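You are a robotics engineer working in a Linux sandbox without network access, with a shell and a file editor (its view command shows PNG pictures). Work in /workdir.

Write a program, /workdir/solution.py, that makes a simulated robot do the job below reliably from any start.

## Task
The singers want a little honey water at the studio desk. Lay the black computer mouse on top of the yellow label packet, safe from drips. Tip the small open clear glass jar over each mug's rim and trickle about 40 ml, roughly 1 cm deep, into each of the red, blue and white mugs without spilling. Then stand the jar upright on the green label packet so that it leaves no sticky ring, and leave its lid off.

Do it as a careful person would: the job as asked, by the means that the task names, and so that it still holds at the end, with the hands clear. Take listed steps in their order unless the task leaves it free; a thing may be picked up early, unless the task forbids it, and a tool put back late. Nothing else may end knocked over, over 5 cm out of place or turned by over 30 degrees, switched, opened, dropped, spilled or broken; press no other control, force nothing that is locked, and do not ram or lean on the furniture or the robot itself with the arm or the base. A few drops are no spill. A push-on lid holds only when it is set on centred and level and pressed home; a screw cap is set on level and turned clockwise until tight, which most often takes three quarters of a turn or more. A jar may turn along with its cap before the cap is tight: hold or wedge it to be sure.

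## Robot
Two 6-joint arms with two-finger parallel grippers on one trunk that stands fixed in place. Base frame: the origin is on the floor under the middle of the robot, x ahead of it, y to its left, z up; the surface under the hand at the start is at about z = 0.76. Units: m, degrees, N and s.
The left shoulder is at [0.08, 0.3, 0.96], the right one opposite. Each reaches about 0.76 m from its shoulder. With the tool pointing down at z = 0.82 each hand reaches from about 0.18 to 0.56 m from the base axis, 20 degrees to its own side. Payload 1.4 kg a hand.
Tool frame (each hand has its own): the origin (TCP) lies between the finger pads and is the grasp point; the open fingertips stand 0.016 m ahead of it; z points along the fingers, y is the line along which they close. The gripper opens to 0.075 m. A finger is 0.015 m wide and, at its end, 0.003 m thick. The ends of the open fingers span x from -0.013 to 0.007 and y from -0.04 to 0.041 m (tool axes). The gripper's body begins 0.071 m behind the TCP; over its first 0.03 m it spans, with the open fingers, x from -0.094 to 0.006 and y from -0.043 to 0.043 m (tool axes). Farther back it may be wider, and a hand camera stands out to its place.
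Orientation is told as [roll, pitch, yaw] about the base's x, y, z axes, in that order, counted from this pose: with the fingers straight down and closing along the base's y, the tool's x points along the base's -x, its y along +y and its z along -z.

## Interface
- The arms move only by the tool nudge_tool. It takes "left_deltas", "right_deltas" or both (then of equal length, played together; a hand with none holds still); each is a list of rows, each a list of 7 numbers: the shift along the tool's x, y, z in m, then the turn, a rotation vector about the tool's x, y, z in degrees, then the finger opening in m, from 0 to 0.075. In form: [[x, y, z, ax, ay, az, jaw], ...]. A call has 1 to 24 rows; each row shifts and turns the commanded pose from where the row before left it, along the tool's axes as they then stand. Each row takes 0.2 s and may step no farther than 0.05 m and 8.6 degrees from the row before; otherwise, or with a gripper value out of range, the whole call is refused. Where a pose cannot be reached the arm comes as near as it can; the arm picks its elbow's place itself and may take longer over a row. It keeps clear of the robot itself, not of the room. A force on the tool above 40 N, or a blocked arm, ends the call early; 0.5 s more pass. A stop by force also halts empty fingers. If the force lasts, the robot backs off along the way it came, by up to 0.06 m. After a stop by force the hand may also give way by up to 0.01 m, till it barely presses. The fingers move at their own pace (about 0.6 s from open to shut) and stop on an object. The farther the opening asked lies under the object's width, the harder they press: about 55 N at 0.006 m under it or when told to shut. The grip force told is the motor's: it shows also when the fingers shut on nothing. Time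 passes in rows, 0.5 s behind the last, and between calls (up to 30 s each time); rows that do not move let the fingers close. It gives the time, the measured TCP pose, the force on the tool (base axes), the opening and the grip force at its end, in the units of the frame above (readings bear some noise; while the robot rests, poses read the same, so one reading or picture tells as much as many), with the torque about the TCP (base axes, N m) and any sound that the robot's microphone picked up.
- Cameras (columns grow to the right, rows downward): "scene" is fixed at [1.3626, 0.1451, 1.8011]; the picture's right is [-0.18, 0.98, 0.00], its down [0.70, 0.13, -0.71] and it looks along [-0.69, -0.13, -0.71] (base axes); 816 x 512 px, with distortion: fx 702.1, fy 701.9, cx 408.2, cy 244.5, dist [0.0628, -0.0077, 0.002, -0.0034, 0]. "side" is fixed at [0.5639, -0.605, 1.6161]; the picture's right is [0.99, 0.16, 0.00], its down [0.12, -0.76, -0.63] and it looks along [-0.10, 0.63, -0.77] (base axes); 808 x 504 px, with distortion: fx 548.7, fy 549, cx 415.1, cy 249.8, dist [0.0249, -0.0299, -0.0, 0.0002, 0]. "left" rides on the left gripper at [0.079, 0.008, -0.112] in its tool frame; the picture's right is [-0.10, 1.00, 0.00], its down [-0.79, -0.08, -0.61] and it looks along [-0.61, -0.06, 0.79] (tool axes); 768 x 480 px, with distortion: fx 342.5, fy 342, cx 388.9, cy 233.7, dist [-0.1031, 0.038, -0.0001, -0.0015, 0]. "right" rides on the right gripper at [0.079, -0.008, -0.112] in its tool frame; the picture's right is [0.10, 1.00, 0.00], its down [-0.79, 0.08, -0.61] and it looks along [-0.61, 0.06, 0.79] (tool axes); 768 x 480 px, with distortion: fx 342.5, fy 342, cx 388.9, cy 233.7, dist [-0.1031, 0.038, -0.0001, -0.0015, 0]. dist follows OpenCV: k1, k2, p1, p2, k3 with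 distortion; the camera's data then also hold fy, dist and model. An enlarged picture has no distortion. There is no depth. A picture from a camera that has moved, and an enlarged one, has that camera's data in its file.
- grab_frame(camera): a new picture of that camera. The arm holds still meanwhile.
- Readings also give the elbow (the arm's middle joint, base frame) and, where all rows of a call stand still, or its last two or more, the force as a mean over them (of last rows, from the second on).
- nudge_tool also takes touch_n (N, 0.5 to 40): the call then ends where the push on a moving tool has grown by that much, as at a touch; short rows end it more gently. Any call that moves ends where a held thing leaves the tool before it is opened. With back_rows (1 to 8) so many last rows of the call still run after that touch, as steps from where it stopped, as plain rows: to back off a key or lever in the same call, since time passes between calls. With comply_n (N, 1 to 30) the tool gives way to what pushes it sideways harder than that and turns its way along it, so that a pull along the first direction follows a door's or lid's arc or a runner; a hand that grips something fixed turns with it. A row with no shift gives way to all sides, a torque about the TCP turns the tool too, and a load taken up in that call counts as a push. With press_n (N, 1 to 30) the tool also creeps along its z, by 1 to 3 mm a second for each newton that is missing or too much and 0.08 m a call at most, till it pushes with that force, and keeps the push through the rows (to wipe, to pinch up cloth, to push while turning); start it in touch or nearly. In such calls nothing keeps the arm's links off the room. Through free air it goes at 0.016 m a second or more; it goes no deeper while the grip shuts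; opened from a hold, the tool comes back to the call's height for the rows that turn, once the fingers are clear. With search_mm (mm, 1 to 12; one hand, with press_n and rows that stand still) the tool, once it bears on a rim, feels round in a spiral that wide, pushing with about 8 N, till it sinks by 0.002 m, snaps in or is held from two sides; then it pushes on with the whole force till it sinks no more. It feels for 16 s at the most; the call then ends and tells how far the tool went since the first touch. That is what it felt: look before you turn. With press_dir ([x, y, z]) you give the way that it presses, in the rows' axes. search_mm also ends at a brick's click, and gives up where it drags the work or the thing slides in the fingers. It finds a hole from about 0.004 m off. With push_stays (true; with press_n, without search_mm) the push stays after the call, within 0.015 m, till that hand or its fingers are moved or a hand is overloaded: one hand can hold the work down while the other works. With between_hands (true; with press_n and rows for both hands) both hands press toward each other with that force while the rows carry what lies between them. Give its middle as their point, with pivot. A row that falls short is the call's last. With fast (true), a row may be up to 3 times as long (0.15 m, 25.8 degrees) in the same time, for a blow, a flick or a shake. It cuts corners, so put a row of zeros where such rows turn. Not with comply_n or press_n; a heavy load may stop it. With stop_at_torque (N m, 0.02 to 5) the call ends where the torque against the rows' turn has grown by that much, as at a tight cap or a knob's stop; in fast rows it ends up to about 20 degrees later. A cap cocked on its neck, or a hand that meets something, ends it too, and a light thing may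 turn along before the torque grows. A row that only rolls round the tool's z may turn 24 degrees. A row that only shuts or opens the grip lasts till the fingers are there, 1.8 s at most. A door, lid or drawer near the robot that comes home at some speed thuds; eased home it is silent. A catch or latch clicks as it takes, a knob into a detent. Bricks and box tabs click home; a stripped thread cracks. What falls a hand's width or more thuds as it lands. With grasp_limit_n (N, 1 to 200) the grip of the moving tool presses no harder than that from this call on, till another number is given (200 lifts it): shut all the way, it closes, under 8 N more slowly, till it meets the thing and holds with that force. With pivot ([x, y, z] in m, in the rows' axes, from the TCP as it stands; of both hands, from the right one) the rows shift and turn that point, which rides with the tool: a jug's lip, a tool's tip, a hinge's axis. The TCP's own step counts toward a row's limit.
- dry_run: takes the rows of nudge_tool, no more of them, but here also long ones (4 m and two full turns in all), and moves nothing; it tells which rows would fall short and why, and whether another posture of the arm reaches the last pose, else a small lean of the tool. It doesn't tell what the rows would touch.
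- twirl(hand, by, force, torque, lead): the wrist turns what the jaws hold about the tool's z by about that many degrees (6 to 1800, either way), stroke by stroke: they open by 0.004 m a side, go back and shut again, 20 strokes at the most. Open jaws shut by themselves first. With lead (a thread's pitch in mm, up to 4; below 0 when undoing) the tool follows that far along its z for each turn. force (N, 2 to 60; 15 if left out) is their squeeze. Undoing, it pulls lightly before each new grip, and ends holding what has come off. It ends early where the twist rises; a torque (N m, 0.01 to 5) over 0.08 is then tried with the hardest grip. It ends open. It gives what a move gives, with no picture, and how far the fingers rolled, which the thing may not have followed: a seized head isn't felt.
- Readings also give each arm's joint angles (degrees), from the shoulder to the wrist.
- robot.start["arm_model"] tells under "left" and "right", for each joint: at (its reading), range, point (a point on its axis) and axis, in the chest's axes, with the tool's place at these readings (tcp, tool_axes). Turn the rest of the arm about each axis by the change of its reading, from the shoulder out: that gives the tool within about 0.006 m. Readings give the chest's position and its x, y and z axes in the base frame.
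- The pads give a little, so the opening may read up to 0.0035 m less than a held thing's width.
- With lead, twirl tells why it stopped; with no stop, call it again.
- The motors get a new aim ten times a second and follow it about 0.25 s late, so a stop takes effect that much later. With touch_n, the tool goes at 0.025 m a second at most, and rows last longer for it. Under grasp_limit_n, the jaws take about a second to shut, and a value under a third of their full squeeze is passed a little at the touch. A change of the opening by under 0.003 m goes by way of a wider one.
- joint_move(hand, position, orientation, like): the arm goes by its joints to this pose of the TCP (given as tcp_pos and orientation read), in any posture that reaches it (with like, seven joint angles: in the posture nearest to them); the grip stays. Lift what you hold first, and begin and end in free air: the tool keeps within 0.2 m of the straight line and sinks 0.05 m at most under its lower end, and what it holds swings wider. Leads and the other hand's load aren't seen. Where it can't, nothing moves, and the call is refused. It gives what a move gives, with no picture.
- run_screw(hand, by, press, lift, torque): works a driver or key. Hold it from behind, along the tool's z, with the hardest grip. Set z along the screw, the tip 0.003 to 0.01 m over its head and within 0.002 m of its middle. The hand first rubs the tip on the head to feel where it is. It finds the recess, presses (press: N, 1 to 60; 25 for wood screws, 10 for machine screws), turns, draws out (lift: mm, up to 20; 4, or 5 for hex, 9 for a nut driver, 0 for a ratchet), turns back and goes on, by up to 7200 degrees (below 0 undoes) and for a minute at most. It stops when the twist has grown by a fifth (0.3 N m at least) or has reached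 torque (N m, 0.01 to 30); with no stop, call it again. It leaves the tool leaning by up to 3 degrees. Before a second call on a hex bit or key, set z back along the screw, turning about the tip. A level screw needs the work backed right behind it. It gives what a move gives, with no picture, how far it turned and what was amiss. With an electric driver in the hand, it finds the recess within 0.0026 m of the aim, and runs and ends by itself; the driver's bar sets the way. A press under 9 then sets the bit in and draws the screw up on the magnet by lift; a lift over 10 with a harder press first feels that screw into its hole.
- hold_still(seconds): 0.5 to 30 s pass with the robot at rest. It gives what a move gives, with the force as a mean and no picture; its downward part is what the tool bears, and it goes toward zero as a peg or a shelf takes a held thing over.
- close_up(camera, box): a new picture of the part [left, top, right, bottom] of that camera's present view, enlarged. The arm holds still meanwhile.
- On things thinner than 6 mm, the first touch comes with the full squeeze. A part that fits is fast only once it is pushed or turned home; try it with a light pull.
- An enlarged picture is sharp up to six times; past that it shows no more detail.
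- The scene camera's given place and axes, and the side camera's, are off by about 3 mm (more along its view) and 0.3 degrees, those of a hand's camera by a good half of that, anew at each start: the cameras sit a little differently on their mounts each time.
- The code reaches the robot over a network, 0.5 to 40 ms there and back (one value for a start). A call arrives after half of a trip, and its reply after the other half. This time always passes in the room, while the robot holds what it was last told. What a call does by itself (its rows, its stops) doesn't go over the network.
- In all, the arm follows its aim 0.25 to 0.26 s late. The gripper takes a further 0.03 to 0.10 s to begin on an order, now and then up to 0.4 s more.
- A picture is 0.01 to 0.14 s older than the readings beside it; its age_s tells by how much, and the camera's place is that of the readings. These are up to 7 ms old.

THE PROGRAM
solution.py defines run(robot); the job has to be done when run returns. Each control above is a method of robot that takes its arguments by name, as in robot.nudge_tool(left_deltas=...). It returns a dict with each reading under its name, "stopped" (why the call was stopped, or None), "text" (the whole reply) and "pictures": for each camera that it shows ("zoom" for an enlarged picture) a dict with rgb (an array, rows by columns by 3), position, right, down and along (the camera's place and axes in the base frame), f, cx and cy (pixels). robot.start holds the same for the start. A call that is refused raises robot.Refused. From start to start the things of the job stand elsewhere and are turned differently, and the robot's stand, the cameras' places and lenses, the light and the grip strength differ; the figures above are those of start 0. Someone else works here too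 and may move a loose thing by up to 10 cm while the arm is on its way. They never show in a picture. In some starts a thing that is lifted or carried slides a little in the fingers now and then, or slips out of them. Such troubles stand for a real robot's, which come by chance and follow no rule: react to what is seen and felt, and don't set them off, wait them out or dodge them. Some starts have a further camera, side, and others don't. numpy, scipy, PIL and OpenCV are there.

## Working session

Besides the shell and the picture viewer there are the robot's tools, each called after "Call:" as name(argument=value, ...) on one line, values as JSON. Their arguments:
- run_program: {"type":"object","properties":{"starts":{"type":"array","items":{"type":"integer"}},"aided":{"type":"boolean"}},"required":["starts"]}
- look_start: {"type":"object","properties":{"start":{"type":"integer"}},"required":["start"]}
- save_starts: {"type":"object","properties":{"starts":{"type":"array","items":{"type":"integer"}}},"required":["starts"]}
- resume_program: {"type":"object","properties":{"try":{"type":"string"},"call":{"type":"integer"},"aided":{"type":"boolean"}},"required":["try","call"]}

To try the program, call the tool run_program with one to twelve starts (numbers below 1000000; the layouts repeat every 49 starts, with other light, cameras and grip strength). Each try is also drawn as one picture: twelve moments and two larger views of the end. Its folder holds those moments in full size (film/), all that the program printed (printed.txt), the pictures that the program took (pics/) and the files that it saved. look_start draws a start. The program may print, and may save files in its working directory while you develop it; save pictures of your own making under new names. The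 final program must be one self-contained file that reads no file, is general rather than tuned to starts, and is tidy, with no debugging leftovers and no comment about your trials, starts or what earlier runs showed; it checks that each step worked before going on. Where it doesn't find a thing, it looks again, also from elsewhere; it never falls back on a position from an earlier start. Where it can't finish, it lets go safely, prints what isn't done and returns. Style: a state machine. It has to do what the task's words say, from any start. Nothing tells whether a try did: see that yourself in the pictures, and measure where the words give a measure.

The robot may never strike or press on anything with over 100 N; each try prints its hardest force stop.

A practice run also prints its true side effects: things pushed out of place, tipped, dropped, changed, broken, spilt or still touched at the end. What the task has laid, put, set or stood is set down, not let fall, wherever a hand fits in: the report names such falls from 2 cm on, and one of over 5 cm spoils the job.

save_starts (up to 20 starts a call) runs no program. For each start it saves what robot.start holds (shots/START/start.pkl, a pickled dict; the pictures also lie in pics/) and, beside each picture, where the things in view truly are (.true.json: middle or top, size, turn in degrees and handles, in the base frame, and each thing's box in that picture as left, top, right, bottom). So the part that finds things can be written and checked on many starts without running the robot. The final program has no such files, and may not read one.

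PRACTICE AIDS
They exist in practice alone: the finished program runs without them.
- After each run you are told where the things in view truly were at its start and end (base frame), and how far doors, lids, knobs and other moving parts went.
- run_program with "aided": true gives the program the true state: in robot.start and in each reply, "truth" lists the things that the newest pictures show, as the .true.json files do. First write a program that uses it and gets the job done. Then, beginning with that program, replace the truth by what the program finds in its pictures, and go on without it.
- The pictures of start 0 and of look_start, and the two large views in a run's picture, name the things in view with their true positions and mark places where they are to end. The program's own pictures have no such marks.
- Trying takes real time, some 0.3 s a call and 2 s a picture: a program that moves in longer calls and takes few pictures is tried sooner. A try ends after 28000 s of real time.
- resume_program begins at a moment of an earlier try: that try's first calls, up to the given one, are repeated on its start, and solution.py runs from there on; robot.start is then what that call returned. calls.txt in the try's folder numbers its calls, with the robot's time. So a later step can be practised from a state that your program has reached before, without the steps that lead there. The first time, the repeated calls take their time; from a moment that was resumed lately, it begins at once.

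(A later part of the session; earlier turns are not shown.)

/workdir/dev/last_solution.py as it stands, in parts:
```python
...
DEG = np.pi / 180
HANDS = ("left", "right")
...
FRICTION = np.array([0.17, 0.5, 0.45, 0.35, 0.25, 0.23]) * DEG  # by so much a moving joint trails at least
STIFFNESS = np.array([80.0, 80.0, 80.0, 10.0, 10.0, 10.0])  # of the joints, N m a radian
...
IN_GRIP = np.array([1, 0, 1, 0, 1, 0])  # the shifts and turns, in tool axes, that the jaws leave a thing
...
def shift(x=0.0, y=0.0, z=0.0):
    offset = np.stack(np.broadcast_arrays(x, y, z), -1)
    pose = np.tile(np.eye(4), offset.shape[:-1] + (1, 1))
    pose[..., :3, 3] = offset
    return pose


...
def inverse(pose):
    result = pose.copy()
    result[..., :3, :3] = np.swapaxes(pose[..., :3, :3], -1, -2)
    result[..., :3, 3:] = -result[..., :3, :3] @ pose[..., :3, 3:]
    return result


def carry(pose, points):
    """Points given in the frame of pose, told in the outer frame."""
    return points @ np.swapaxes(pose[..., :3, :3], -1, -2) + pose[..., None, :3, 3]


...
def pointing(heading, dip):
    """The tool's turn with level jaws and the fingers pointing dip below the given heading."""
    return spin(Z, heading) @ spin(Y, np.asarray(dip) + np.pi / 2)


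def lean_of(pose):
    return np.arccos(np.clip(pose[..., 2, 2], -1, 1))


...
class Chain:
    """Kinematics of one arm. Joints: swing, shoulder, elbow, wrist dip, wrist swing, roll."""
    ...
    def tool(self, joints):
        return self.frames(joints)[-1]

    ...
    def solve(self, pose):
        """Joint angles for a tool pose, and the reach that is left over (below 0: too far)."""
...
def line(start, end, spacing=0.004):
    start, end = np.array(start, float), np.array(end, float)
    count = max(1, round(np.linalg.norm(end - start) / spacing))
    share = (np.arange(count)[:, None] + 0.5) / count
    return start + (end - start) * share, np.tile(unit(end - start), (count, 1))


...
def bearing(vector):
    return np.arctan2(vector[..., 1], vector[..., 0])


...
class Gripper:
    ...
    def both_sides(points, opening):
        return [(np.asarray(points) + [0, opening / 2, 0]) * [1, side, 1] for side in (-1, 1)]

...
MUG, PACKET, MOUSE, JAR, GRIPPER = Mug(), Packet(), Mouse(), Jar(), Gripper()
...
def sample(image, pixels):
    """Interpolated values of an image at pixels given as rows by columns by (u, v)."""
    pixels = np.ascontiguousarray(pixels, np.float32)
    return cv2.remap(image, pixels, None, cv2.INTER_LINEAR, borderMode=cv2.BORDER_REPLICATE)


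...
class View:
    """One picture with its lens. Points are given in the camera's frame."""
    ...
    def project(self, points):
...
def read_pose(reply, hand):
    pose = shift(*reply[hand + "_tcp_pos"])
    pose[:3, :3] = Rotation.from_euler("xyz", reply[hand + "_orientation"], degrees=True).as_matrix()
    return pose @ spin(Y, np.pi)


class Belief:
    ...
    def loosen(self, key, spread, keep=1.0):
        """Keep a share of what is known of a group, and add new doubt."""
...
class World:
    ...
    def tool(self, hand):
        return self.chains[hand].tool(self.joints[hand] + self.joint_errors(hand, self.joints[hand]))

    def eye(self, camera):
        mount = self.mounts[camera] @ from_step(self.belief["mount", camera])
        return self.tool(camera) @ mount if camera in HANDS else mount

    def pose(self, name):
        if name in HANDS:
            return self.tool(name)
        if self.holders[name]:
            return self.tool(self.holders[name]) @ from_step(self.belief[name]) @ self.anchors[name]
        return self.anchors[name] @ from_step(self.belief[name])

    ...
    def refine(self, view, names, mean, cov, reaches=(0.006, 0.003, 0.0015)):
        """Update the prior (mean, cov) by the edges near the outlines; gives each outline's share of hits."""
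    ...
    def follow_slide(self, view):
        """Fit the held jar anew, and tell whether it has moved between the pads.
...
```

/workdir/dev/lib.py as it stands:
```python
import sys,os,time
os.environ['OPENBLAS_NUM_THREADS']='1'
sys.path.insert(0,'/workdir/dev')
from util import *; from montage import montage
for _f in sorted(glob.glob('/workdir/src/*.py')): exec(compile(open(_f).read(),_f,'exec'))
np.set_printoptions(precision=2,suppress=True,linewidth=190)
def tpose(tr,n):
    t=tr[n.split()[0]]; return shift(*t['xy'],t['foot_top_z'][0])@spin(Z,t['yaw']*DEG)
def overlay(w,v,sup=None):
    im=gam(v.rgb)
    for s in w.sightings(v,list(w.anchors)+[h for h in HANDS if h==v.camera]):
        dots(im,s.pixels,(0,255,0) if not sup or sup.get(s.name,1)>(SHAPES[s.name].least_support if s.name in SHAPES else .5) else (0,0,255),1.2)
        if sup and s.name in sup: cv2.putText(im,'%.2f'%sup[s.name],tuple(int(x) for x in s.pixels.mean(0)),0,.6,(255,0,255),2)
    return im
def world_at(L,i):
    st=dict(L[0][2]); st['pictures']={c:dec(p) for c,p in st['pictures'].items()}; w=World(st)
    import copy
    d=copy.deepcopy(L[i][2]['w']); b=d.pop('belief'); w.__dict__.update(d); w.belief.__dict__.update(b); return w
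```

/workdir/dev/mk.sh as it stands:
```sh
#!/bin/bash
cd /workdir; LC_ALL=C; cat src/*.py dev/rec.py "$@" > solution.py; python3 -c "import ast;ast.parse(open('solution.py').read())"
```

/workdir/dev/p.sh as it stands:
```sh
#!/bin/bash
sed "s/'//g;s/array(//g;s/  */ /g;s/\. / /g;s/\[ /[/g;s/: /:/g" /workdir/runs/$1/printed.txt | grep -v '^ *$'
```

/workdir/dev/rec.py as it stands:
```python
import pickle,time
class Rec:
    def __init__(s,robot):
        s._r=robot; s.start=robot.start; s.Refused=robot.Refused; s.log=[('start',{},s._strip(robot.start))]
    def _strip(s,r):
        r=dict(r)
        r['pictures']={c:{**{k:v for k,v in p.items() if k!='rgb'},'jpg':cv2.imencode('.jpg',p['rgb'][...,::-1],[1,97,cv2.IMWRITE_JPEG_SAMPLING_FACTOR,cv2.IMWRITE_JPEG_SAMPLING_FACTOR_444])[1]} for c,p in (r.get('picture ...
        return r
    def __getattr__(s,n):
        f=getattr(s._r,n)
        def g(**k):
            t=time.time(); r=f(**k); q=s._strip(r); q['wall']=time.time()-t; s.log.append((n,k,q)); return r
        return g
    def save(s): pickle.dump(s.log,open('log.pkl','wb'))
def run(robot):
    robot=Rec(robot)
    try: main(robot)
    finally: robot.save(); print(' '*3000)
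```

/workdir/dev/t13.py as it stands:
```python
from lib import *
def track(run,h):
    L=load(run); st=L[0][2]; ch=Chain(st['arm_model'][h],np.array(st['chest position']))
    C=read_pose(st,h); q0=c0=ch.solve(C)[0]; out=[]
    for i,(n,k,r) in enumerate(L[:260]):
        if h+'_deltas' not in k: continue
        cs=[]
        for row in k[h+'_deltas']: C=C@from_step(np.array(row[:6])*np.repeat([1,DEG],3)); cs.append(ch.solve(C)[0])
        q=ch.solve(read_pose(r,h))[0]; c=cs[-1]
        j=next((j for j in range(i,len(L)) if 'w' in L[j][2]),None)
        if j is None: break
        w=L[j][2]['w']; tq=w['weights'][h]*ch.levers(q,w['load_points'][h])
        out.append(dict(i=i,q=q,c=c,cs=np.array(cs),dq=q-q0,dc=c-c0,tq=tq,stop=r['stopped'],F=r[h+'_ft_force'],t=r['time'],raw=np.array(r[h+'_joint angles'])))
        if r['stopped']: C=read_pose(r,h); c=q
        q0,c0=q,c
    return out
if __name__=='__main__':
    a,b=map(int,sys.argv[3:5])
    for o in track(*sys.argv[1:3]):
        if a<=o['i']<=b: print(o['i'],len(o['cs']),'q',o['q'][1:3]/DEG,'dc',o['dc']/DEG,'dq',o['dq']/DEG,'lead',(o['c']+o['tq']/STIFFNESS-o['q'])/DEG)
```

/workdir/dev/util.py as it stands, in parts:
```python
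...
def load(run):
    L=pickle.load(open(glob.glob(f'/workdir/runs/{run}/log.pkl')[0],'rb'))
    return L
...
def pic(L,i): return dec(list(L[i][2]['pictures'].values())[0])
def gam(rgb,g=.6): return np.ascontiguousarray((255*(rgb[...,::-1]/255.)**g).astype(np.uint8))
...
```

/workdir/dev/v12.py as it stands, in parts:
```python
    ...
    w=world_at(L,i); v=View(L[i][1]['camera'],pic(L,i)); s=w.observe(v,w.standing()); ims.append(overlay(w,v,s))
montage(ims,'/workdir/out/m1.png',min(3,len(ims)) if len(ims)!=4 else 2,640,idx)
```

```bash
cd /workdir && dev/p.sh 014_start35; python3 dev/t13.py 012_start35 left 25 62 | sed 's/  */ /g' | grep -vE '^(3[4-9]|4)'; python3 - <<'E'
import sys; sys.path.insert(0,'dev')
from lib import *
L=load('012_start35')
for i in (29,31,32,55,57,59,61,95,97): r=L[i][2]; print(i,r['left_tcp_pos'],r['left_ft_force'],r['left_opening'])
E
```

```text
start 86.5 [0.5636, 0.2748, 0.7859] 0.0749 0.1 [5.5, 0.1, -0.4] [([0.57, 0.282, 0.777], 0, -10.0)] None
move -0.004 87.5 [0.564, 0.2747, 0.7848] 0.0749 0.0 [2.9, -0.7, -1.0] [([0.57, 0.282, 0.777], 0, -10.0)] None
 shut 89.2 [0.5785, 0.2734, 0.8063] 0.0 42.9 [0.1, -0.8, 2.9] [([0.594, 0.296, 0.777], 0, -14.0)] None
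25 3 q [-30.99 40.71] dc [ 0.64 1.63 1.87 -3.66 0.78 0.78] dq [ 0.32 1.01 2.59 -4.17 0.13 0.28] lead [ 0.2 0.85 -0.01 -0.02 0.32 0.44]
27 3 q [-28.39 40.94] dc [ 0.31 2.15 0.7 -2.84 0.84 0.41] dq [ 0.37 2.6 0.23 -2.14 0.66 0.39] lead [ 0.14 0.4 0.46 -0.72 0.5 0.46]
29 2 q [-28.52 41.53] dc [-0.44 -1.25 0.21 -0.5 0.43 -0.8 ] dq [-0.25 -0.13 0.6 -0.94 0.46 -0.19] lead [-0.05 -0.71 0.07 -0.29 0.46 -0.15]
31 4 q [-28.51 41.39] dc [-0. 0. -0. 0. 0. 0.] dq [-0.01 0.01 -0.14 0.22 0.11 -0.03] lead [-0.04 -0.73 0.21 -0.51 0.35 -0.13]
32 4 q [-28.56 41.36] dc [ 0. -0.32 -0.17 -0.07 0.04 -0.01] dq [ 0.07 -0.05 -0.03 -0.13 0.08 0.04] lead [-0.11 -1. 0.08 -0.45 0.31 -0.17]
33 17 q [-34.22 39.32] dc [ 0. -9.18 -12.48 21.19 -0. -0. ] dq [-0. -5.66 -2.04 6.96 0.14 -0.16] lead [ -0.11 -4.52 -10.37 13.78 0.18 -0.01]
51 5 q [-33.99 41.07] dc [-0.54 2.41 4.22 -6.45 0.6 -0.97] dq [-0.37 2.52 4.3 -6.38 0.28 -0.95] lead [-0.43 0.33 0.57 -0.33 0.6 -0.6 ]
53 3 q [-32.44 43.32] dc [ 1.13 1.8 1.54 -3.58 0.13 1.39] dq [ 0.5 1.55 2.25 -4.23 0.34 0.71] lead [ 0.2 0.58 -0.14 0.32 0.4 0.08]
55 3 q [-29.67 43.73] dc [ 0.81 2.43 0.62 -3.01 0.18 0.68] dq [ 0.91 2.76 0.41 -2.41 0.14 0.93] lead [ 0.1 0.25 0.07 -0.28 0.44 -0.18]
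57 2 q [-29.74 43.17] dc [ 0.02 -1.23 -1.06 -0.29 0.02 -0.63] dq [ 0.08 -0.07 -0.56 -1.05 0.15 -0.18] lead [ 0.04 -0.92 -0.42 0.49 0.32 -0.64]
59 2 q [-29.79 43.41] dc [-0.05 -0.13 0.98 1.11 -0.06 -0.05] dq [ 0.02 -0.05 0.24 1.38 0.05 -0.17] lead [-0.04 -1. 0.32 0.21 0.21 -0.51]
61 4 q [-31.85 42.84] dc [0. 0. 0. 0. 0. 0.] dq [-0.11 -2.06 -0.57 -0.71 0.04 -0.33] lead [ 0.08 1.06 0.89 0.92 0.16 -0.19]
62 4 q [-30.99 43.34] dc [0. 0. 0. 0. 0. 0.] dq [ 0.02 0.86 0.5 0.75 0.06 -0.05] lead [ 0.06 0.2 0.39 0.17 0.1 -0.14]
29 [0.5708, 0.2712, 0.7837] [0.2, -0.1, -2.1] 0.0749
31 [0.5706, 0.2715, 0.7842] [0.5, 0.2, -0.5] 0.0648
32 [0.5715, 0.2723, 0.7848] [0.2, -0.2, -0.4] 0.0648
55 [0.5628, 0.2733, 0.7837] [-4.3, 0.1, 1.0] 0.0749
57 [0.5707, 0.2739, 0.7871] [4.7, -1.0, -0.8] 0.0749
59 [0.5638, 0.2747, 0.7861] [8.7, -0.6, -1.1] 0.0749
61 [0.5759, 0.273, 0.8066] [0.0, -0.3, 3.8] 0.0
95 [0.5646, 0.2928, 0.7854] [-0.3, -0.4, 0.9] 0.0744
97 [0.5646, 0.2927, 0.7844] [-5.6, -0.1, 1.1] 0.0636
```

```bash
cd /workdir && cat > dev/e8.py <<'E'
def main(robot):
    r=robot.start; h='left'
    def P(s,r): print(s,r['time'],r[h+'_tcp_pos'],r[h+'_orientation'],r[h+'_opening'],r[h+'_ft_force'],[(t['centre'],t['tilt'],t['yaw']) for t in r.get('truth') or [] if t['name']=='computer mouse'],r['stopped'])
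    for k,dz in enumerate([-.004]*7+[.012,.004,.004,.004,.004,.004,.004]):
        T=read_pose(r,h) if k else None
        if T is None: r=robot.hold_still(seconds=.5); T=read_pose(r,h)
        up=T[:3,:3].T@[0,0,dz]
        r=robot.nudge_tool(left_deltas=[[*map(float,up),0,0,0,0.075],[0,0,0,0,0,0,.075]]); P('move %g'%dz,r)
        if k<6: continue
        if k==6: robot.close_up(camera='side',box=[380,60,520,200]); robot.grab_frame(camera=h)
        r=robot.nudge_tool(left_deltas=[[0,0,0,0,0,0,0.0]]*3); P('  shut',r)
        if r[h+'_opening']<.03: break
        r=robot.nudge_tool(left_deltas=[[0,0,0,0,0,0,0.075]]*2)
E
dev/mk.sh dev/e8.py
```

```text
(no output)
```

Call:
resume_program(try="012_start35", call=60, aided=true)

```text
start 35: the program ran to its end; ended at 115 s after 29 calls; force stops 0; side effects: mouse is still touched; picture: runs/015_start35/film.png
truly, at the start (base frame, m): computer mouse middle [0.575, 0.281, 0.777], turned -10.0 degrees; label packet middle [0.401, 0.111, 0.77], turned -12.0 degrees; honey jar middle [0.458, -0.018, 0.808], turned -54.0 degrees; mug middle [0.712, 0.069, 0.807], turned -15.0 degrees; mug middle [0.633, -0.175, 0.807], turned 13.0 degrees; mug middle [0.444, -0.214, 0.807], turned 42.0 degrees; label packet middle [0.684, -0.057, 0.77], turned 165.0 degrees; enter key middle [0.526, 0.444, 0.779], slid to -0.0 (shut 0.0, open 0.002); lid middle [0.65, -0.35, 0.767], turned -90.0 degrees; space key middle [0.493, 0.591, 0.779], slid to -0.0 (shut 0.0, open 0.002); desk writing board middle [0.608, -0.153, 0.679], slid to 0.0 (shut 0.0, open 0.32); computer keyboard middle [0.535, 0.58, 0.772], turned -90.0 degrees; keyboard g five key middle [0.754, 0.262, 0.8], turned to -0.0 degrees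 (shut 0.0, open 2.0); keyboard d five key middle [0.754, 0.337, 0.8], turned to -0.0 degrees (shut 0.0, open 2.0); keyboard a five key middle [0.754, 0.237, 0.8], turned to -0.0 degrees (shut 0.0, open 2.0); keyboard f five key middle [0.763, 0.289, 0.8], turned to -0.0 degrees (shut 0.0, open 2.0)
truly, at the end (base frame, m): computer mouse middle [0.583, 0.294, 0.777], turned -8.0 degrees; label packet middle [0.401, 0.111, 0.77], turned -12.0 degrees; honey jar middle [0.458, -0.018, 0.808], turned -54.0 degrees; mug middle [0.712, 0.069, 0.807], turned -15.0 degrees; mug middle [0.633, -0.175, 0.807], turned 13.0 degrees; mug middle [0.444, -0.214, 0.807], turned 42.0 degrees; label packet middle [0.684, -0.057, 0.77], turned 165.0 degrees; enter key middle [0.526, 0.444, 0.779], slid to -0.0 (shut 0.0, open 0.002); keyboard g five key middle [0.754, 0.262, 0.8], turned to -0.0 degrees (shut 0.0, open 2.0); keyboard a five key middle [0.754, 0.237, 0.8], turned to -0.0 degrees (shut 0.0, open 2.0); keyboard f five key middle [0.763, 0.289, 0.8], turned to -0.0 degrees (shut 0.0, open 2.0); keyboard d five key middle [0.754, 0.337, 0.8], turned to -0.0 degrees (shut 0.0, open 2.0); keyboard e five key middle [0.763, 0.31, 0.8], turned to -0.0 degrees (shut 0.0, open 2.0); keyboard b five key middle [0.763, 0.21, 0.8], turned to -0.0 degrees (shut 0.0, open 2.0); keyboard c five key middle [0.763, 0.364, 0.8], turned to -0.0 degrees (shut 0.0, open 2.0); keyboard c six key middle [0.768, 0.187, 0.8], turned to -0.0 degrees (shut 0.0, open 2.0)
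truly, parts that move: enter key slides from 0 (shut) to 2 (open) mm: -0 at the start, -0 to -0 on the way, -0 at the end; space key slides from 0 (shut) to 2 (open) mm: -0 at the start, -0 to -0 on the way, -0 at the end; desk writing board slides from 0 (shut) to 320 (open) mm: 0 at the start, 0 to 0 on the way, 0 at the end; keyboard g five key turns from 0 (shut) to 2 (open) degrees: -0 at the start, -0 to -0 on the way, -0 at the end; keyboard d five key turns from 0 (shut) to 2 (open) degrees: -0 at the start, -0 to -0 on the way, -0 at the end; keyboard a five key turns from 0 (shut) to 2 (open) degrees: -0 at the start, -0 to -0 on the way, -0 at the end; keyboard f five key turns from 0 (shut) to 2 (open) degrees: -0 at the start, -0 to -0 on the way, -0 at the end; keyboard e five key turns from 0 (shut) to 2 (open) degrees: -0 at the start, -0 to -0 on the way, -0 at the end
```

```bash
cd /workdir && dev/p.sh 015_start35
```

```text
move -0.004 87.4 [0.5641, 0.2748, 0.7843] [-1.8, -17.6, 80.9] 0.0749 [4.6, -1.0, -0.2] [([0.57, 0.282, 0.777], 0, -10.0)] None
move -0.004 88.4 [0.5645, 0.2745, 0.7831] [-2.0, -17.6, 80.9] 0.0749 [3.3, 0.8, 0.9] [([0.57, 0.282, 0.777], 0, -10.0)] None
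move -0.004 89.3 [0.5655, 0.2744, 0.7818] [-2.4, -17.6, 81.0] 0.0749 [3.4, -0.2, 0.5] [([0.57, 0.282, 0.777], 0, -10.0)] None
move -0.004 90.2 [0.5673, 0.2746, 0.7806] [-2.8, -17.7, 81.2] 0.0749 [0.8, 0.7, 1.9] [([0.57, 0.282, 0.777], 0, -10.0)] None
move -0.004 91.2 [0.567, 0.2745, 0.7782] [-2.9, -17.7, 81.2] 0.0749 [-0.8, 0.0, 1.5] [([0.57, 0.282, 0.777], 0, -10.0)] None
move -0.004 92.1 [0.5669, 0.2746, 0.7781] [-2.9, -17.7, 81.2] 0.0749 [2.2, -1.1, 2.7] [([0.57, 0.282, 0.777], 0, -10.0)] None
move -0.004 93.0 [0.5669, 0.2746, 0.7779] [-2.9, -17.7, 81.2] 0.0749 [0.0, 0.5, 5.6] [([0.57, 0.282, 0.777], 0, -10.0)] None
 shut 94.5 [0.5667, 0.2746, 0.7777] [-2.8, -17.7, 81.2] 0.0653 [-3.6, 0.6, 4.4] [([0.569, 0.283, 0.778], 0, -10.0)] None
move 0.012 96.3 [0.5654, 0.2746, 0.779] [-2.4, -17.6, 81.3] 0.0749 [-1.9, 0.2, 0.2] [([0.569, 0.283, 0.777], 0, -10.0)] None
 shut 97.7 [0.5657, 0.2743, 0.7789] [-2.5, -17.7, 81.2] 0.065 [-2.6, 1.1, 1.1] [([0.568, 0.283, 0.778], 0, -10.0)] None
move 0.004 99.7 [0.5643, 0.274, 0.779] [-2.0, -17.7, 81.1] 0.0749 [-4.5, 0.4, 0.8] [([0.568, 0.283, 0.777], 0, -10.0)] None
 shut 101.1 [0.5645, 0.2749, 0.779] [-2.1, -17.6, 81.2] 0.065 [-6.5, 0.5, -0.4] [([0.567, 0.283, 0.778], 0, -10.0)] None
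move 0.004 103.3 [0.5626, 0.275, 0.7795] [-1.6, -17.6, 81.0] 0.0749 [-3.1, 0.9, 0.2] [([0.567, 0.283, 0.777], 0, -10.0)] None
 shut 104.7 [0.5614, 0.2751, 0.7801] [-1.3, -17.6, 81.0] 0.065 [-4.2, -0.3, -0.8] [([0.564, 0.284, 0.778], 0, -10.0)] None
move 0.004 106.5 [0.5629, 0.2759, 0.7829] [-1.5, -17.7, 81.2] 0.0749 [6.1, -0.9, -2.4] [([0.564, 0.284, 0.777], 0, -10.0)] None
 shut 108.4 [0.5628, 0.2752, 0.7825] [-1.5, -17.7, 81.1] 0.0648 [1.4, 0.3, 0.2] [([0.565, 0.284, 0.778], 0, -10.0)] None
move 0.004 110.2 [0.5617, 0.2755, 0.783] [-1.2, -17.6, 81.0] 0.0749 [2.6, 0.6, -1.3] [([0.565, 0.284, 0.777], 0, -10.0)] None
 shut 111.6 [0.5615, 0.2758, 0.7833] [-1.1, -17.6, 81.0] 0.0648 [-2.7, -0.3, 0.4] [([0.563, 0.284, 0.778], 0, -10.0)] None
move 0.004 113.6 [0.5618, 0.2753, 0.7874] [-0.9, -17.6, 80.9] 0.0749 [-1.6, -0.3, -2.5] [([0.563, 0.284, 0.777], 0, -10.0)] None
 shut 115.4 [0.5735, 0.2743, 0.8084] [-4.6, -17.7, 82.0] 0.0 [-4.9, 0.5, 2.8] [([0.583, 0.294, 0.777], 0, -8.0)] None
```

```bash
cd /workdir && cat > dev/v13.py <<'E'
from lib import *
def unroll(v,T,r=.0335,half=1.15,W=110):
    near=bearing(inverse(T)[:3,3]); z,a=np.meshgrid(np.arange(.065,-.001,-.00025),near+np.linspace(-half,half,W),indexing='ij')
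    im=sample(v.rgb,v.project(carry(T,np.stack([r*np.cos(a),r*np.sin(a),z],-1).reshape(-1,3))).reshape(*z.shape,2)); im=gam(np.clip(im*230/np.percentile(im,98),0,255),.75)
    for k in range(0,65,5):
        y=int((65-k)*4); cv2.line(im,(0,y),(5 if k%10 else 10,y),(0,255,0)); cv2.line(im,(W-5 if k%10 else W-10,y),(W,y),(0,255,0))
    return im
if __name__=='__main__':
  rows=[]
  for run in sys.argv[1:]:
    L=load(run); got={}
    for i,(n,k,r) in enumerate(L):
        d=r.get('w')
        if n=='grab_frame' and d and 'jar' in d['anchors'] and d['holders']['jar']==k['camera']:
            key=round(d['weights'][k['camera']],1)
            if key in got: continue
            w=world_at(L,i)
            if lean_of(w.pose('jar'))>5*DEG: continue
            v=View(k['camera'],pic(L,i)); w.follow_slide(v); w.belief.loosen('jar',IN_GRIP*np.repeat([.002,0],3)); w.refine(v,['jar'],w.belief.mean.copy(),w.belief.cov)
            got[key]=unroll(v,inverse(w.eye(v.camera))@w.pose('jar')); cv2.putText(got[key],run[9:]+':%d'%i,(12,12),0,.4,(0,255,255))
    ims=list(got.values())[:4]; ims+=[np.zeros_like(ims[0])]*(4-len(ims)); row=np.hstack([np.zeros_like(ims[0][:,:22])]+ims)
    for k in range(10,65,10): cv2.putText(row,str(k),(2,(65-k)*4+4),0,.4,(0,255,0))
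    rows.append(row)
  while len(rows)%4: rows.append(np.zeros_like(rows[0]))
  cv2.imwrite('/workdir/out/m1.png',np.vstack([np.hstack(rows[k:k+4]) for k in range(0,len(rows),4)]))
E
python3 dev/v13.py $(ls runs | grep '^012' | grep -v t22)
```

```text
(no output)
```

View /workdir/out/m1.png

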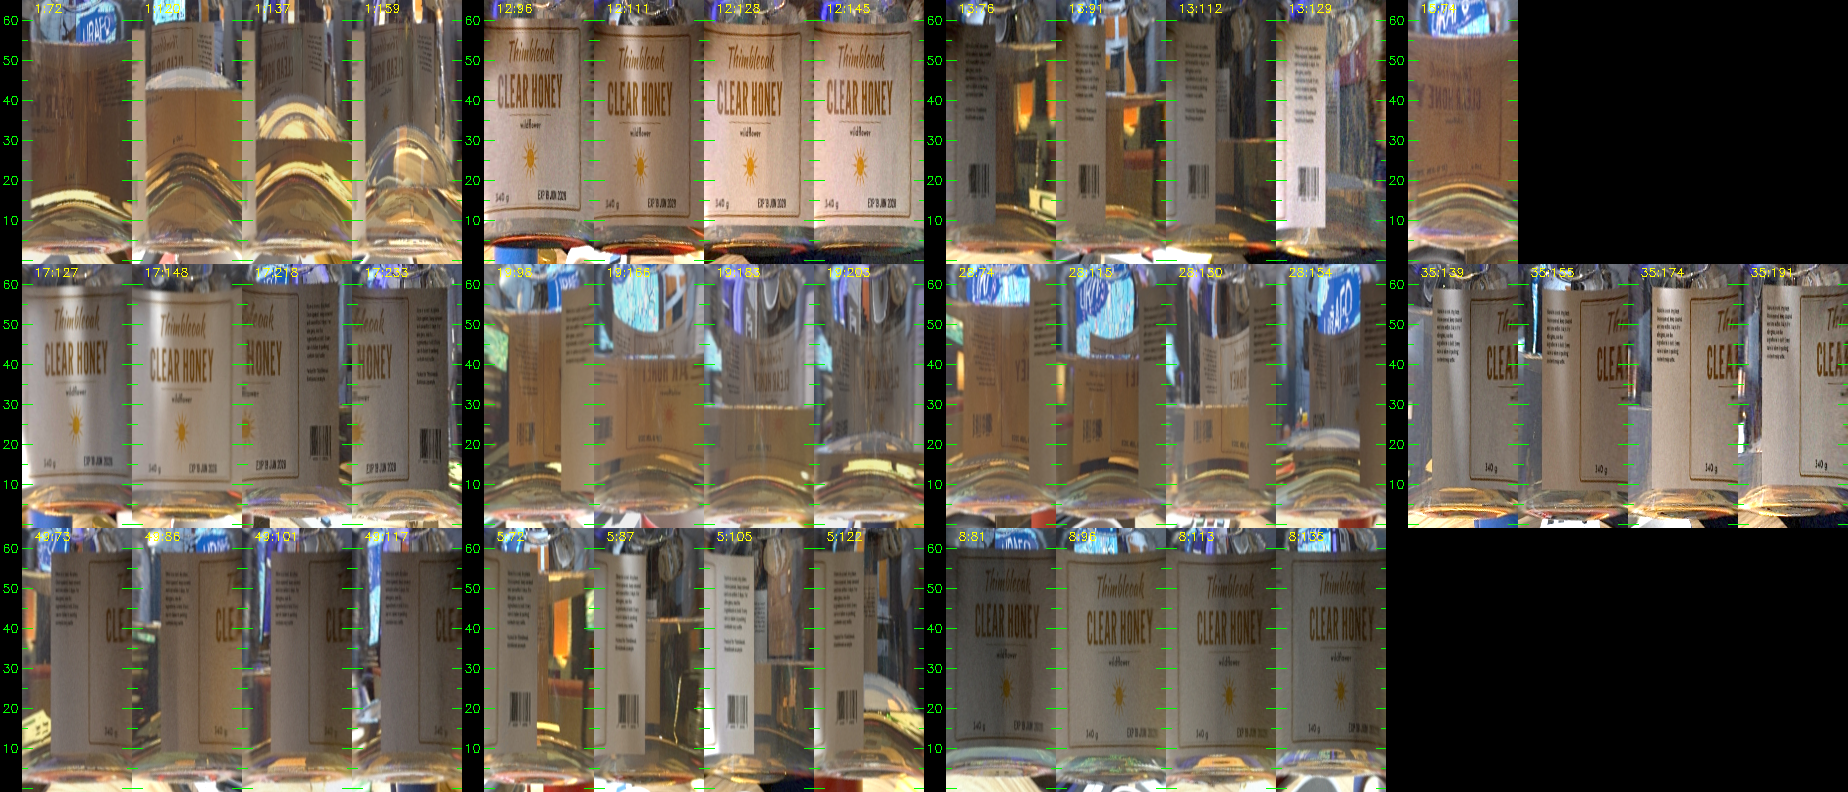

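```bash
cd /workdir && cat > dev/t14.py <<'E'
from lib import *
from t13 import track
import os
if not os.path.exists('/tmp/tr.pkl'):
    D=[]
    for run in sorted(glob.glob('/workdir/runs/012_*')):
        run=os.path.basename(run); st=load(run)[0][2]
        for h in HANDS: D.append((run,h,st['arm_model'][h],st['chest position'],read_pose(st,h),track(run,h)))
    pickle.dump(D,open('/tmp/tr.pkl','wb'))
D=pickle.load(open('/tmp/tr.pkl','rb'))
def twists(ch,q):
    T=ch.tool(q+1e-6*np.eye(7,6)); return (T[:6]@inverse(T[6]))[:,[0,1,2,2,0,1],[3,3,3,1,2,0]].T/1e-6
S=[]
for run,h,m,c,T0,tr in D:
    ch=Chain(m,np.array(c)); s=[]
    for o in tr:
        if o['stop']: break
        cs=np.vstack([o['c']-o['dc'],o['cs']]); sense=np.zeros(6); re=cs[0]
        for g in cs[1:]:
            mv=np.abs(g-re)>.08*DEG; sense=np.where(mv,np.sign(g-re),sense); re=np.where(mv,g,re)
        if len(o['cs'])==4 and np.abs(o['dq']).max()<1*DEG: continue
        J=twists(ch,o['q']); p=ch.tool(o['q'])[:3,3]
        s.append((o['c']+o['tq']/STIFFNESS-o['q'],sense,np.abs(o['dq'])>.15*DEG,J,J[:3]+np.cross(J[3:].T,p).T,o))
    S.append((twists(ch,ch.solve(T0)[0]),s))
def ev(q,f,r=.7,mode='kf'):
    E=[];R_=[]
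    for J0,s in S:
        d=np.zeros(6); P=J0@np.diag((1.5*FRICTION)**2)@J0.T; trim=np.zeros(6)
        for n,(lead,sense,moved,J,Jp,o) in enumerate(s):
            A=np.linalg.inv(J); l=lead-(A@d if mode=='kf' else trim); res=np.where(moved,l-f*sense*FRICTION,0)
            if n>3 and moved.sum()>3: E.append((np.linalg.norm(Jp@res),o['q'][2]<35*DEG,len(o['cs'])<=2)); R_.append(np.where(moved,l*sense,np.nan))
            P=P+J@np.diag((q*FRICTION)**2)@J.T
            K=P@A.T@np.linalg.inv(A@P@A.T+np.diag((np.where(moved,r,3)*FRICTION)**2)); d+=K@res; P=P-K@A@P; trim+=.4*res
    E=np.array(E); g=lambda m:'%.1f/%.1f'%(np.sqrt(np.mean(E[m,0]**2))*1e3,np.percentile(E[m,0],97)*1e3)
    print(mode,q,f,'all',g(E[:,0]>=0),'far',g(E[:,1]>0),'tiny',g(E[:,2]>0),np.nanmean(R_,0)/DEG,np.nanstd(R_,0)/DEG)
ev(0,1.2,mode='trim')
for q in (0,.05,.1,.2,.4): ev(q,1.2)
for f in (.8,1,1.4): ev(.1,f)
E
python3 dev/t14.py
```

```text
trim 0 1.2 all 4.4/9.3 far 6.6/17.1 tiny 3.3/7.7 [0.15 0.65 0.38 0.45 0.27 0.22] [0.17 0.45 0.57 0.56 0.29 0.23]
kf 0 1.2 all 4.8/10.6 far 6.6/13.4 tiny 3.2/7.5 [0.16 0.61 0.36 0.45 0.26 0.23] [0.17 0.46 0.59 0.58 0.27 0.21]
kf 0.05 1.2 all 4.5/10.0 far 6.4/13.3 tiny 3.0/7.2 [0.15 0.6  0.36 0.45 0.26 0.23] [0.17 0.45 0.58 0.56 0.26 0.22]
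kf 0.1 1.2 all 4.4/9.9 far 6.3/13.4 tiny 2.9/7.3 [0.15 0.6  0.35 0.44 0.26 0.23] [0.17 0.44 0.58 0.56 0.27 0.23]
kf 0.2 1.2 all 4.3/9.6 far 6.4/14.1 tiny 3.0/7.5 [0.14 0.6  0.35 0.44 0.26 0.22] [0.17 0.44 0.59 0.57 0.28 0.23]
kf 0.4 1.2 all 4.4/9.2 far 6.7/16.6 tiny 3.2/7.5 [0.14 0.6  0.36 0.45 0.25 0.22] [0.17 0.46 0.62 0.59 0.29 0.24]
kf 0.1 0.8 all 4.7/11.8 far 6.8/13.0 tiny 3.4/8.8 [0.15 0.59 0.36 0.44 0.26 0.22] [0.17 0.45 0.59 0.55 0.26 0.23]
kf 0.1 1 all 4.4/10.0 far 6.5/13.1 tiny 3.1/7.8 [0.15 0.59 0.35 0.44 0.26 0.23] [0.17 0.45 0.59 0.55 0.27 0.23]
kf 0.1 1.4 all 4.6/9.9 far 6.4/14.6 tiny 3.0/7.0 [0.15 0.61 0.35 0.44 0.26 0.23] [0.17 0.44 0.58 0.56 0.27 0.23]
```

```bash
cd /workdir && ls -la src && cat dev/t7.py && cat >> dev/t14.py <<'E'
BEND=np.array([0,-.49,1,-.51,0,0])
def ev2(g,k):
    E=[]
    for J0,s in S:
        d=np.zeros(6)
        for n,(lead,sense,moved,J,Jp,o) in enumerate(s):
            l0=l=lead-np.linalg.solve(J,d); res=np.where(moved,l-1.2*sense*FRICTION,0)
            if n>3 and moved.sum()>3: E.append((np.linalg.norm(Jp@res),o['q'][2]<35*DEG,len(o['cs'])<=2))
            l=l-BEND*(l[2]-np.clip(l[2],-k*FRICTION[2],k*FRICTION[2]))
            l=np.clip(l-g*moved*(l-1.2*sense*FRICTION),-3*FRICTION,3*FRICTION); d+=J@(l0-l)
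    E=np.array(E); f=lambda m:'%.1f/%.1f'%(np.sqrt(np.mean(E[m,0]**2))*1e3,np.percentile(E[m,0],97)*1e3)
    print('simple',g,k,'all',f(E[:,0]>=0),'far',f(E[:,1]>0),'tiny',f(E[:,2]>0))
for g in (.15,.25,.4):
    for k in (1.5,2.5): ev2(g,k)
E
python3 dev/t14.py | grep simple
```

```text
total 100
drwxr-xr-x 2 agent agent  4096 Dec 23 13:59 .
drwxr-xr-x 9 agent agent  4096 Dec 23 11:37 ..
-rw-r--r-- 1 agent agent  3032 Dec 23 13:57 _head.py
-rw-r--r-- 1 agent agent  6355 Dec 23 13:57 a_geometry.py
-rw-r--r-- 1 agent agent 12517 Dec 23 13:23 b_shapes.py
-rw-r--r-- 1 agent agent  5685 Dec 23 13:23 c_view.py
-rw-r--r-- 1 agent agent 21637 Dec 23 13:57 d_world.py
-rw-r--r-- 1 agent agent  3299 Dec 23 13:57 e_arm.py
-rw-r--r-- 1 agent agent  9972 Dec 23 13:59 f_plan.py
-rw-r--r-- 1 agent agent 13518 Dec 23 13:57 g_job.py
from lib import *
def true_world(s):
    st=pickle.load(open(f'shots/{s}/start.pkl','rb')); tr=truth(s); w=World(st)
    for n,k in zip(SHAPES,['red','blue','white','green','yellow','mouse','jar']):
        w.put(n,tpose(tr,k),.001); w.handles[n][0]=1; w.redness[n]=[{'red':1,'blue':-1}.get(k,0)]
    return w,st,tr
def piano(s):
    for f in glob.glob(f'shots/{s}/pics/*.true.json'):
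        for t in json.load(open(f))['things']:
            if t['name']=='keyboard e five key':
                a=np.array(t['axis']); return shift(*t['centre'][:2],.76)@spin(Z,bearing(a)+np.pi/2)
if __name__=='__main__':
  for s in eval(sys.argv[1]):
    w,st,tr=true_world(s); P=Planner(w); t=time.time(); c,h,g=P.mouse_grip(); o=f'{s} M {c:.1f}'
    if h:
        c2,spot=P.setting(h,'mouse',g); T=w.pose('mouse')@g; K=piano(s); C,r=w.arm_balls(h,np.array([T,T@shift(z=-BACK)]),OPEN)
        gap=(box_distance(carry(inverse(K),C),(-.075,-.16,0),(.2,.8,.05))-r).min()*1000 if K is not None else np.nan
        o+=f' {h[0]} dip {np.arcsin(-g[2,2])/DEG:.0f} roll {np.arcsin(g[2,1])/DEG:.0f} skew {np.arcsin(g[1,1])/DEG:.0f} set {c2:.1f} @{bearing(spot[:3,0])/DEG:.0f} piano {gap:.0f}'
        w.put('mouse',w.goal('mouse')@spot,.001)
    c,h,g,n=P.jar_grip(MUGS,160); c2,spot=P.setting(h,'jar',g)
    o+=f' | J {c:.1f} {h[0]} n{n} z{g[2,3]*1000-2:.0f} take {P.site_costs(h,"jar",w.pose("jar"),g[None])[0]:.1f} set {c2:.1f} '
    for k in range(n): c,p=P.pouring(h,MUGS[k],g,160-40*k); o+=f'({c:.1f} {p.side:+d} {p.forward/DEG:.0f} {p.heading/DEG:.0f} {p.short*1000:.0f})'
    print(o,'%.0fs'%(time.time()-t),flush=True)
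simple 0.15 1.5 all 4.2/9.5 far 6.4/14.2 tiny 3.2/7.2
simple 0.15 2.5 all 4.2/9.3 far 6.4/14.3 tiny 3.3/7.7
simple 0.25 1.5 all 4.3/9.7 far 6.5/15.5 tiny 3.1/7.2
simple 0.25 2.5 all 4.3/9.4 far 6.5/15.6 tiny 3.2/7.6
simple 0.4 1.5 all 4.4/10.2 far 6.7/17.3 tiny 3.2/7.2
simple 0.4 2.5 all 4.4/9.8 far 6.7/17.4 tiny 3.3/7.6
```

```bash
cd /workdir && cat > dev/t15.py <<'E'
from lib import *
crest=np.vstack([line(a,b)[0] for e in GRIPPER.both_sides(GRIPPER.ribs[1],JAR.width) for a,b in zip(e,e[1:])])
def clear(z,dip,fw):
    G=shift(z=z*1e-3)@pointing(0,dip*DEG); G[0,3]=-.002; a=np.pi/2-fw*DEG
    return np.linalg.norm(carry(G,crest)-[.038*np.cos(a),.038*np.sin(a),.093],axis=1).min()*1e3
for z,d in ((46,29),(41,35),(40,42),(53,25),(59,22),(51,33),(55,37),(57,42),(64,26),(46,46)): print(z,d,[round(clear(z,d,f),1) for f in (4,9,15,24,33)])
E
python3 dev/t15.py
```

```text
46 29 [np.float64(11.1), np.float64(14.0), np.float64(17.3), np.float64(22.7), np.float64(27.9)]
41 35 [np.float64(9.8), np.float64(12.3), np.float64(15.7), np.float64(21.2), np.float64(26.7)]
40 42 [np.float64(7.4), np.float64(8.7), np.float64(11.6), np.float64(17.1), np.float64(22.7)]
53 25 [np.float64(9.9), np.float64(12.7), np.float64(16.0), np.float64(21.1), np.float64(26.2)]
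59 22 [np.float64(8.2), np.float64(10.7), np.float64(14.1), np.float64(19.0), np.float64(23.8)]
51 33 [np.float64(6.9), np.float64(9.5), np.float64(13.1), np.float64(18.4), np.float64(23.8)]
55 37 [np.float64(4.6), np.float64(6.2), np.float64(9.5), np.float64(15.1), np.float64(20.6)]
57 42 [np.float64(4.7), np.float64(4.3), np.float64(6.8), np.float64(12.3), np.float64(17.9)]
64 26 [np.float64(4.0), np.float64(6.7), np.float64(10.0), np.float64(15.1), np.float64(20.4)]
46 46 [np.float64(6.9), np.float64(6.4), np.float64(8.2), np.float64(13.2), np.float64(18.8)]
```

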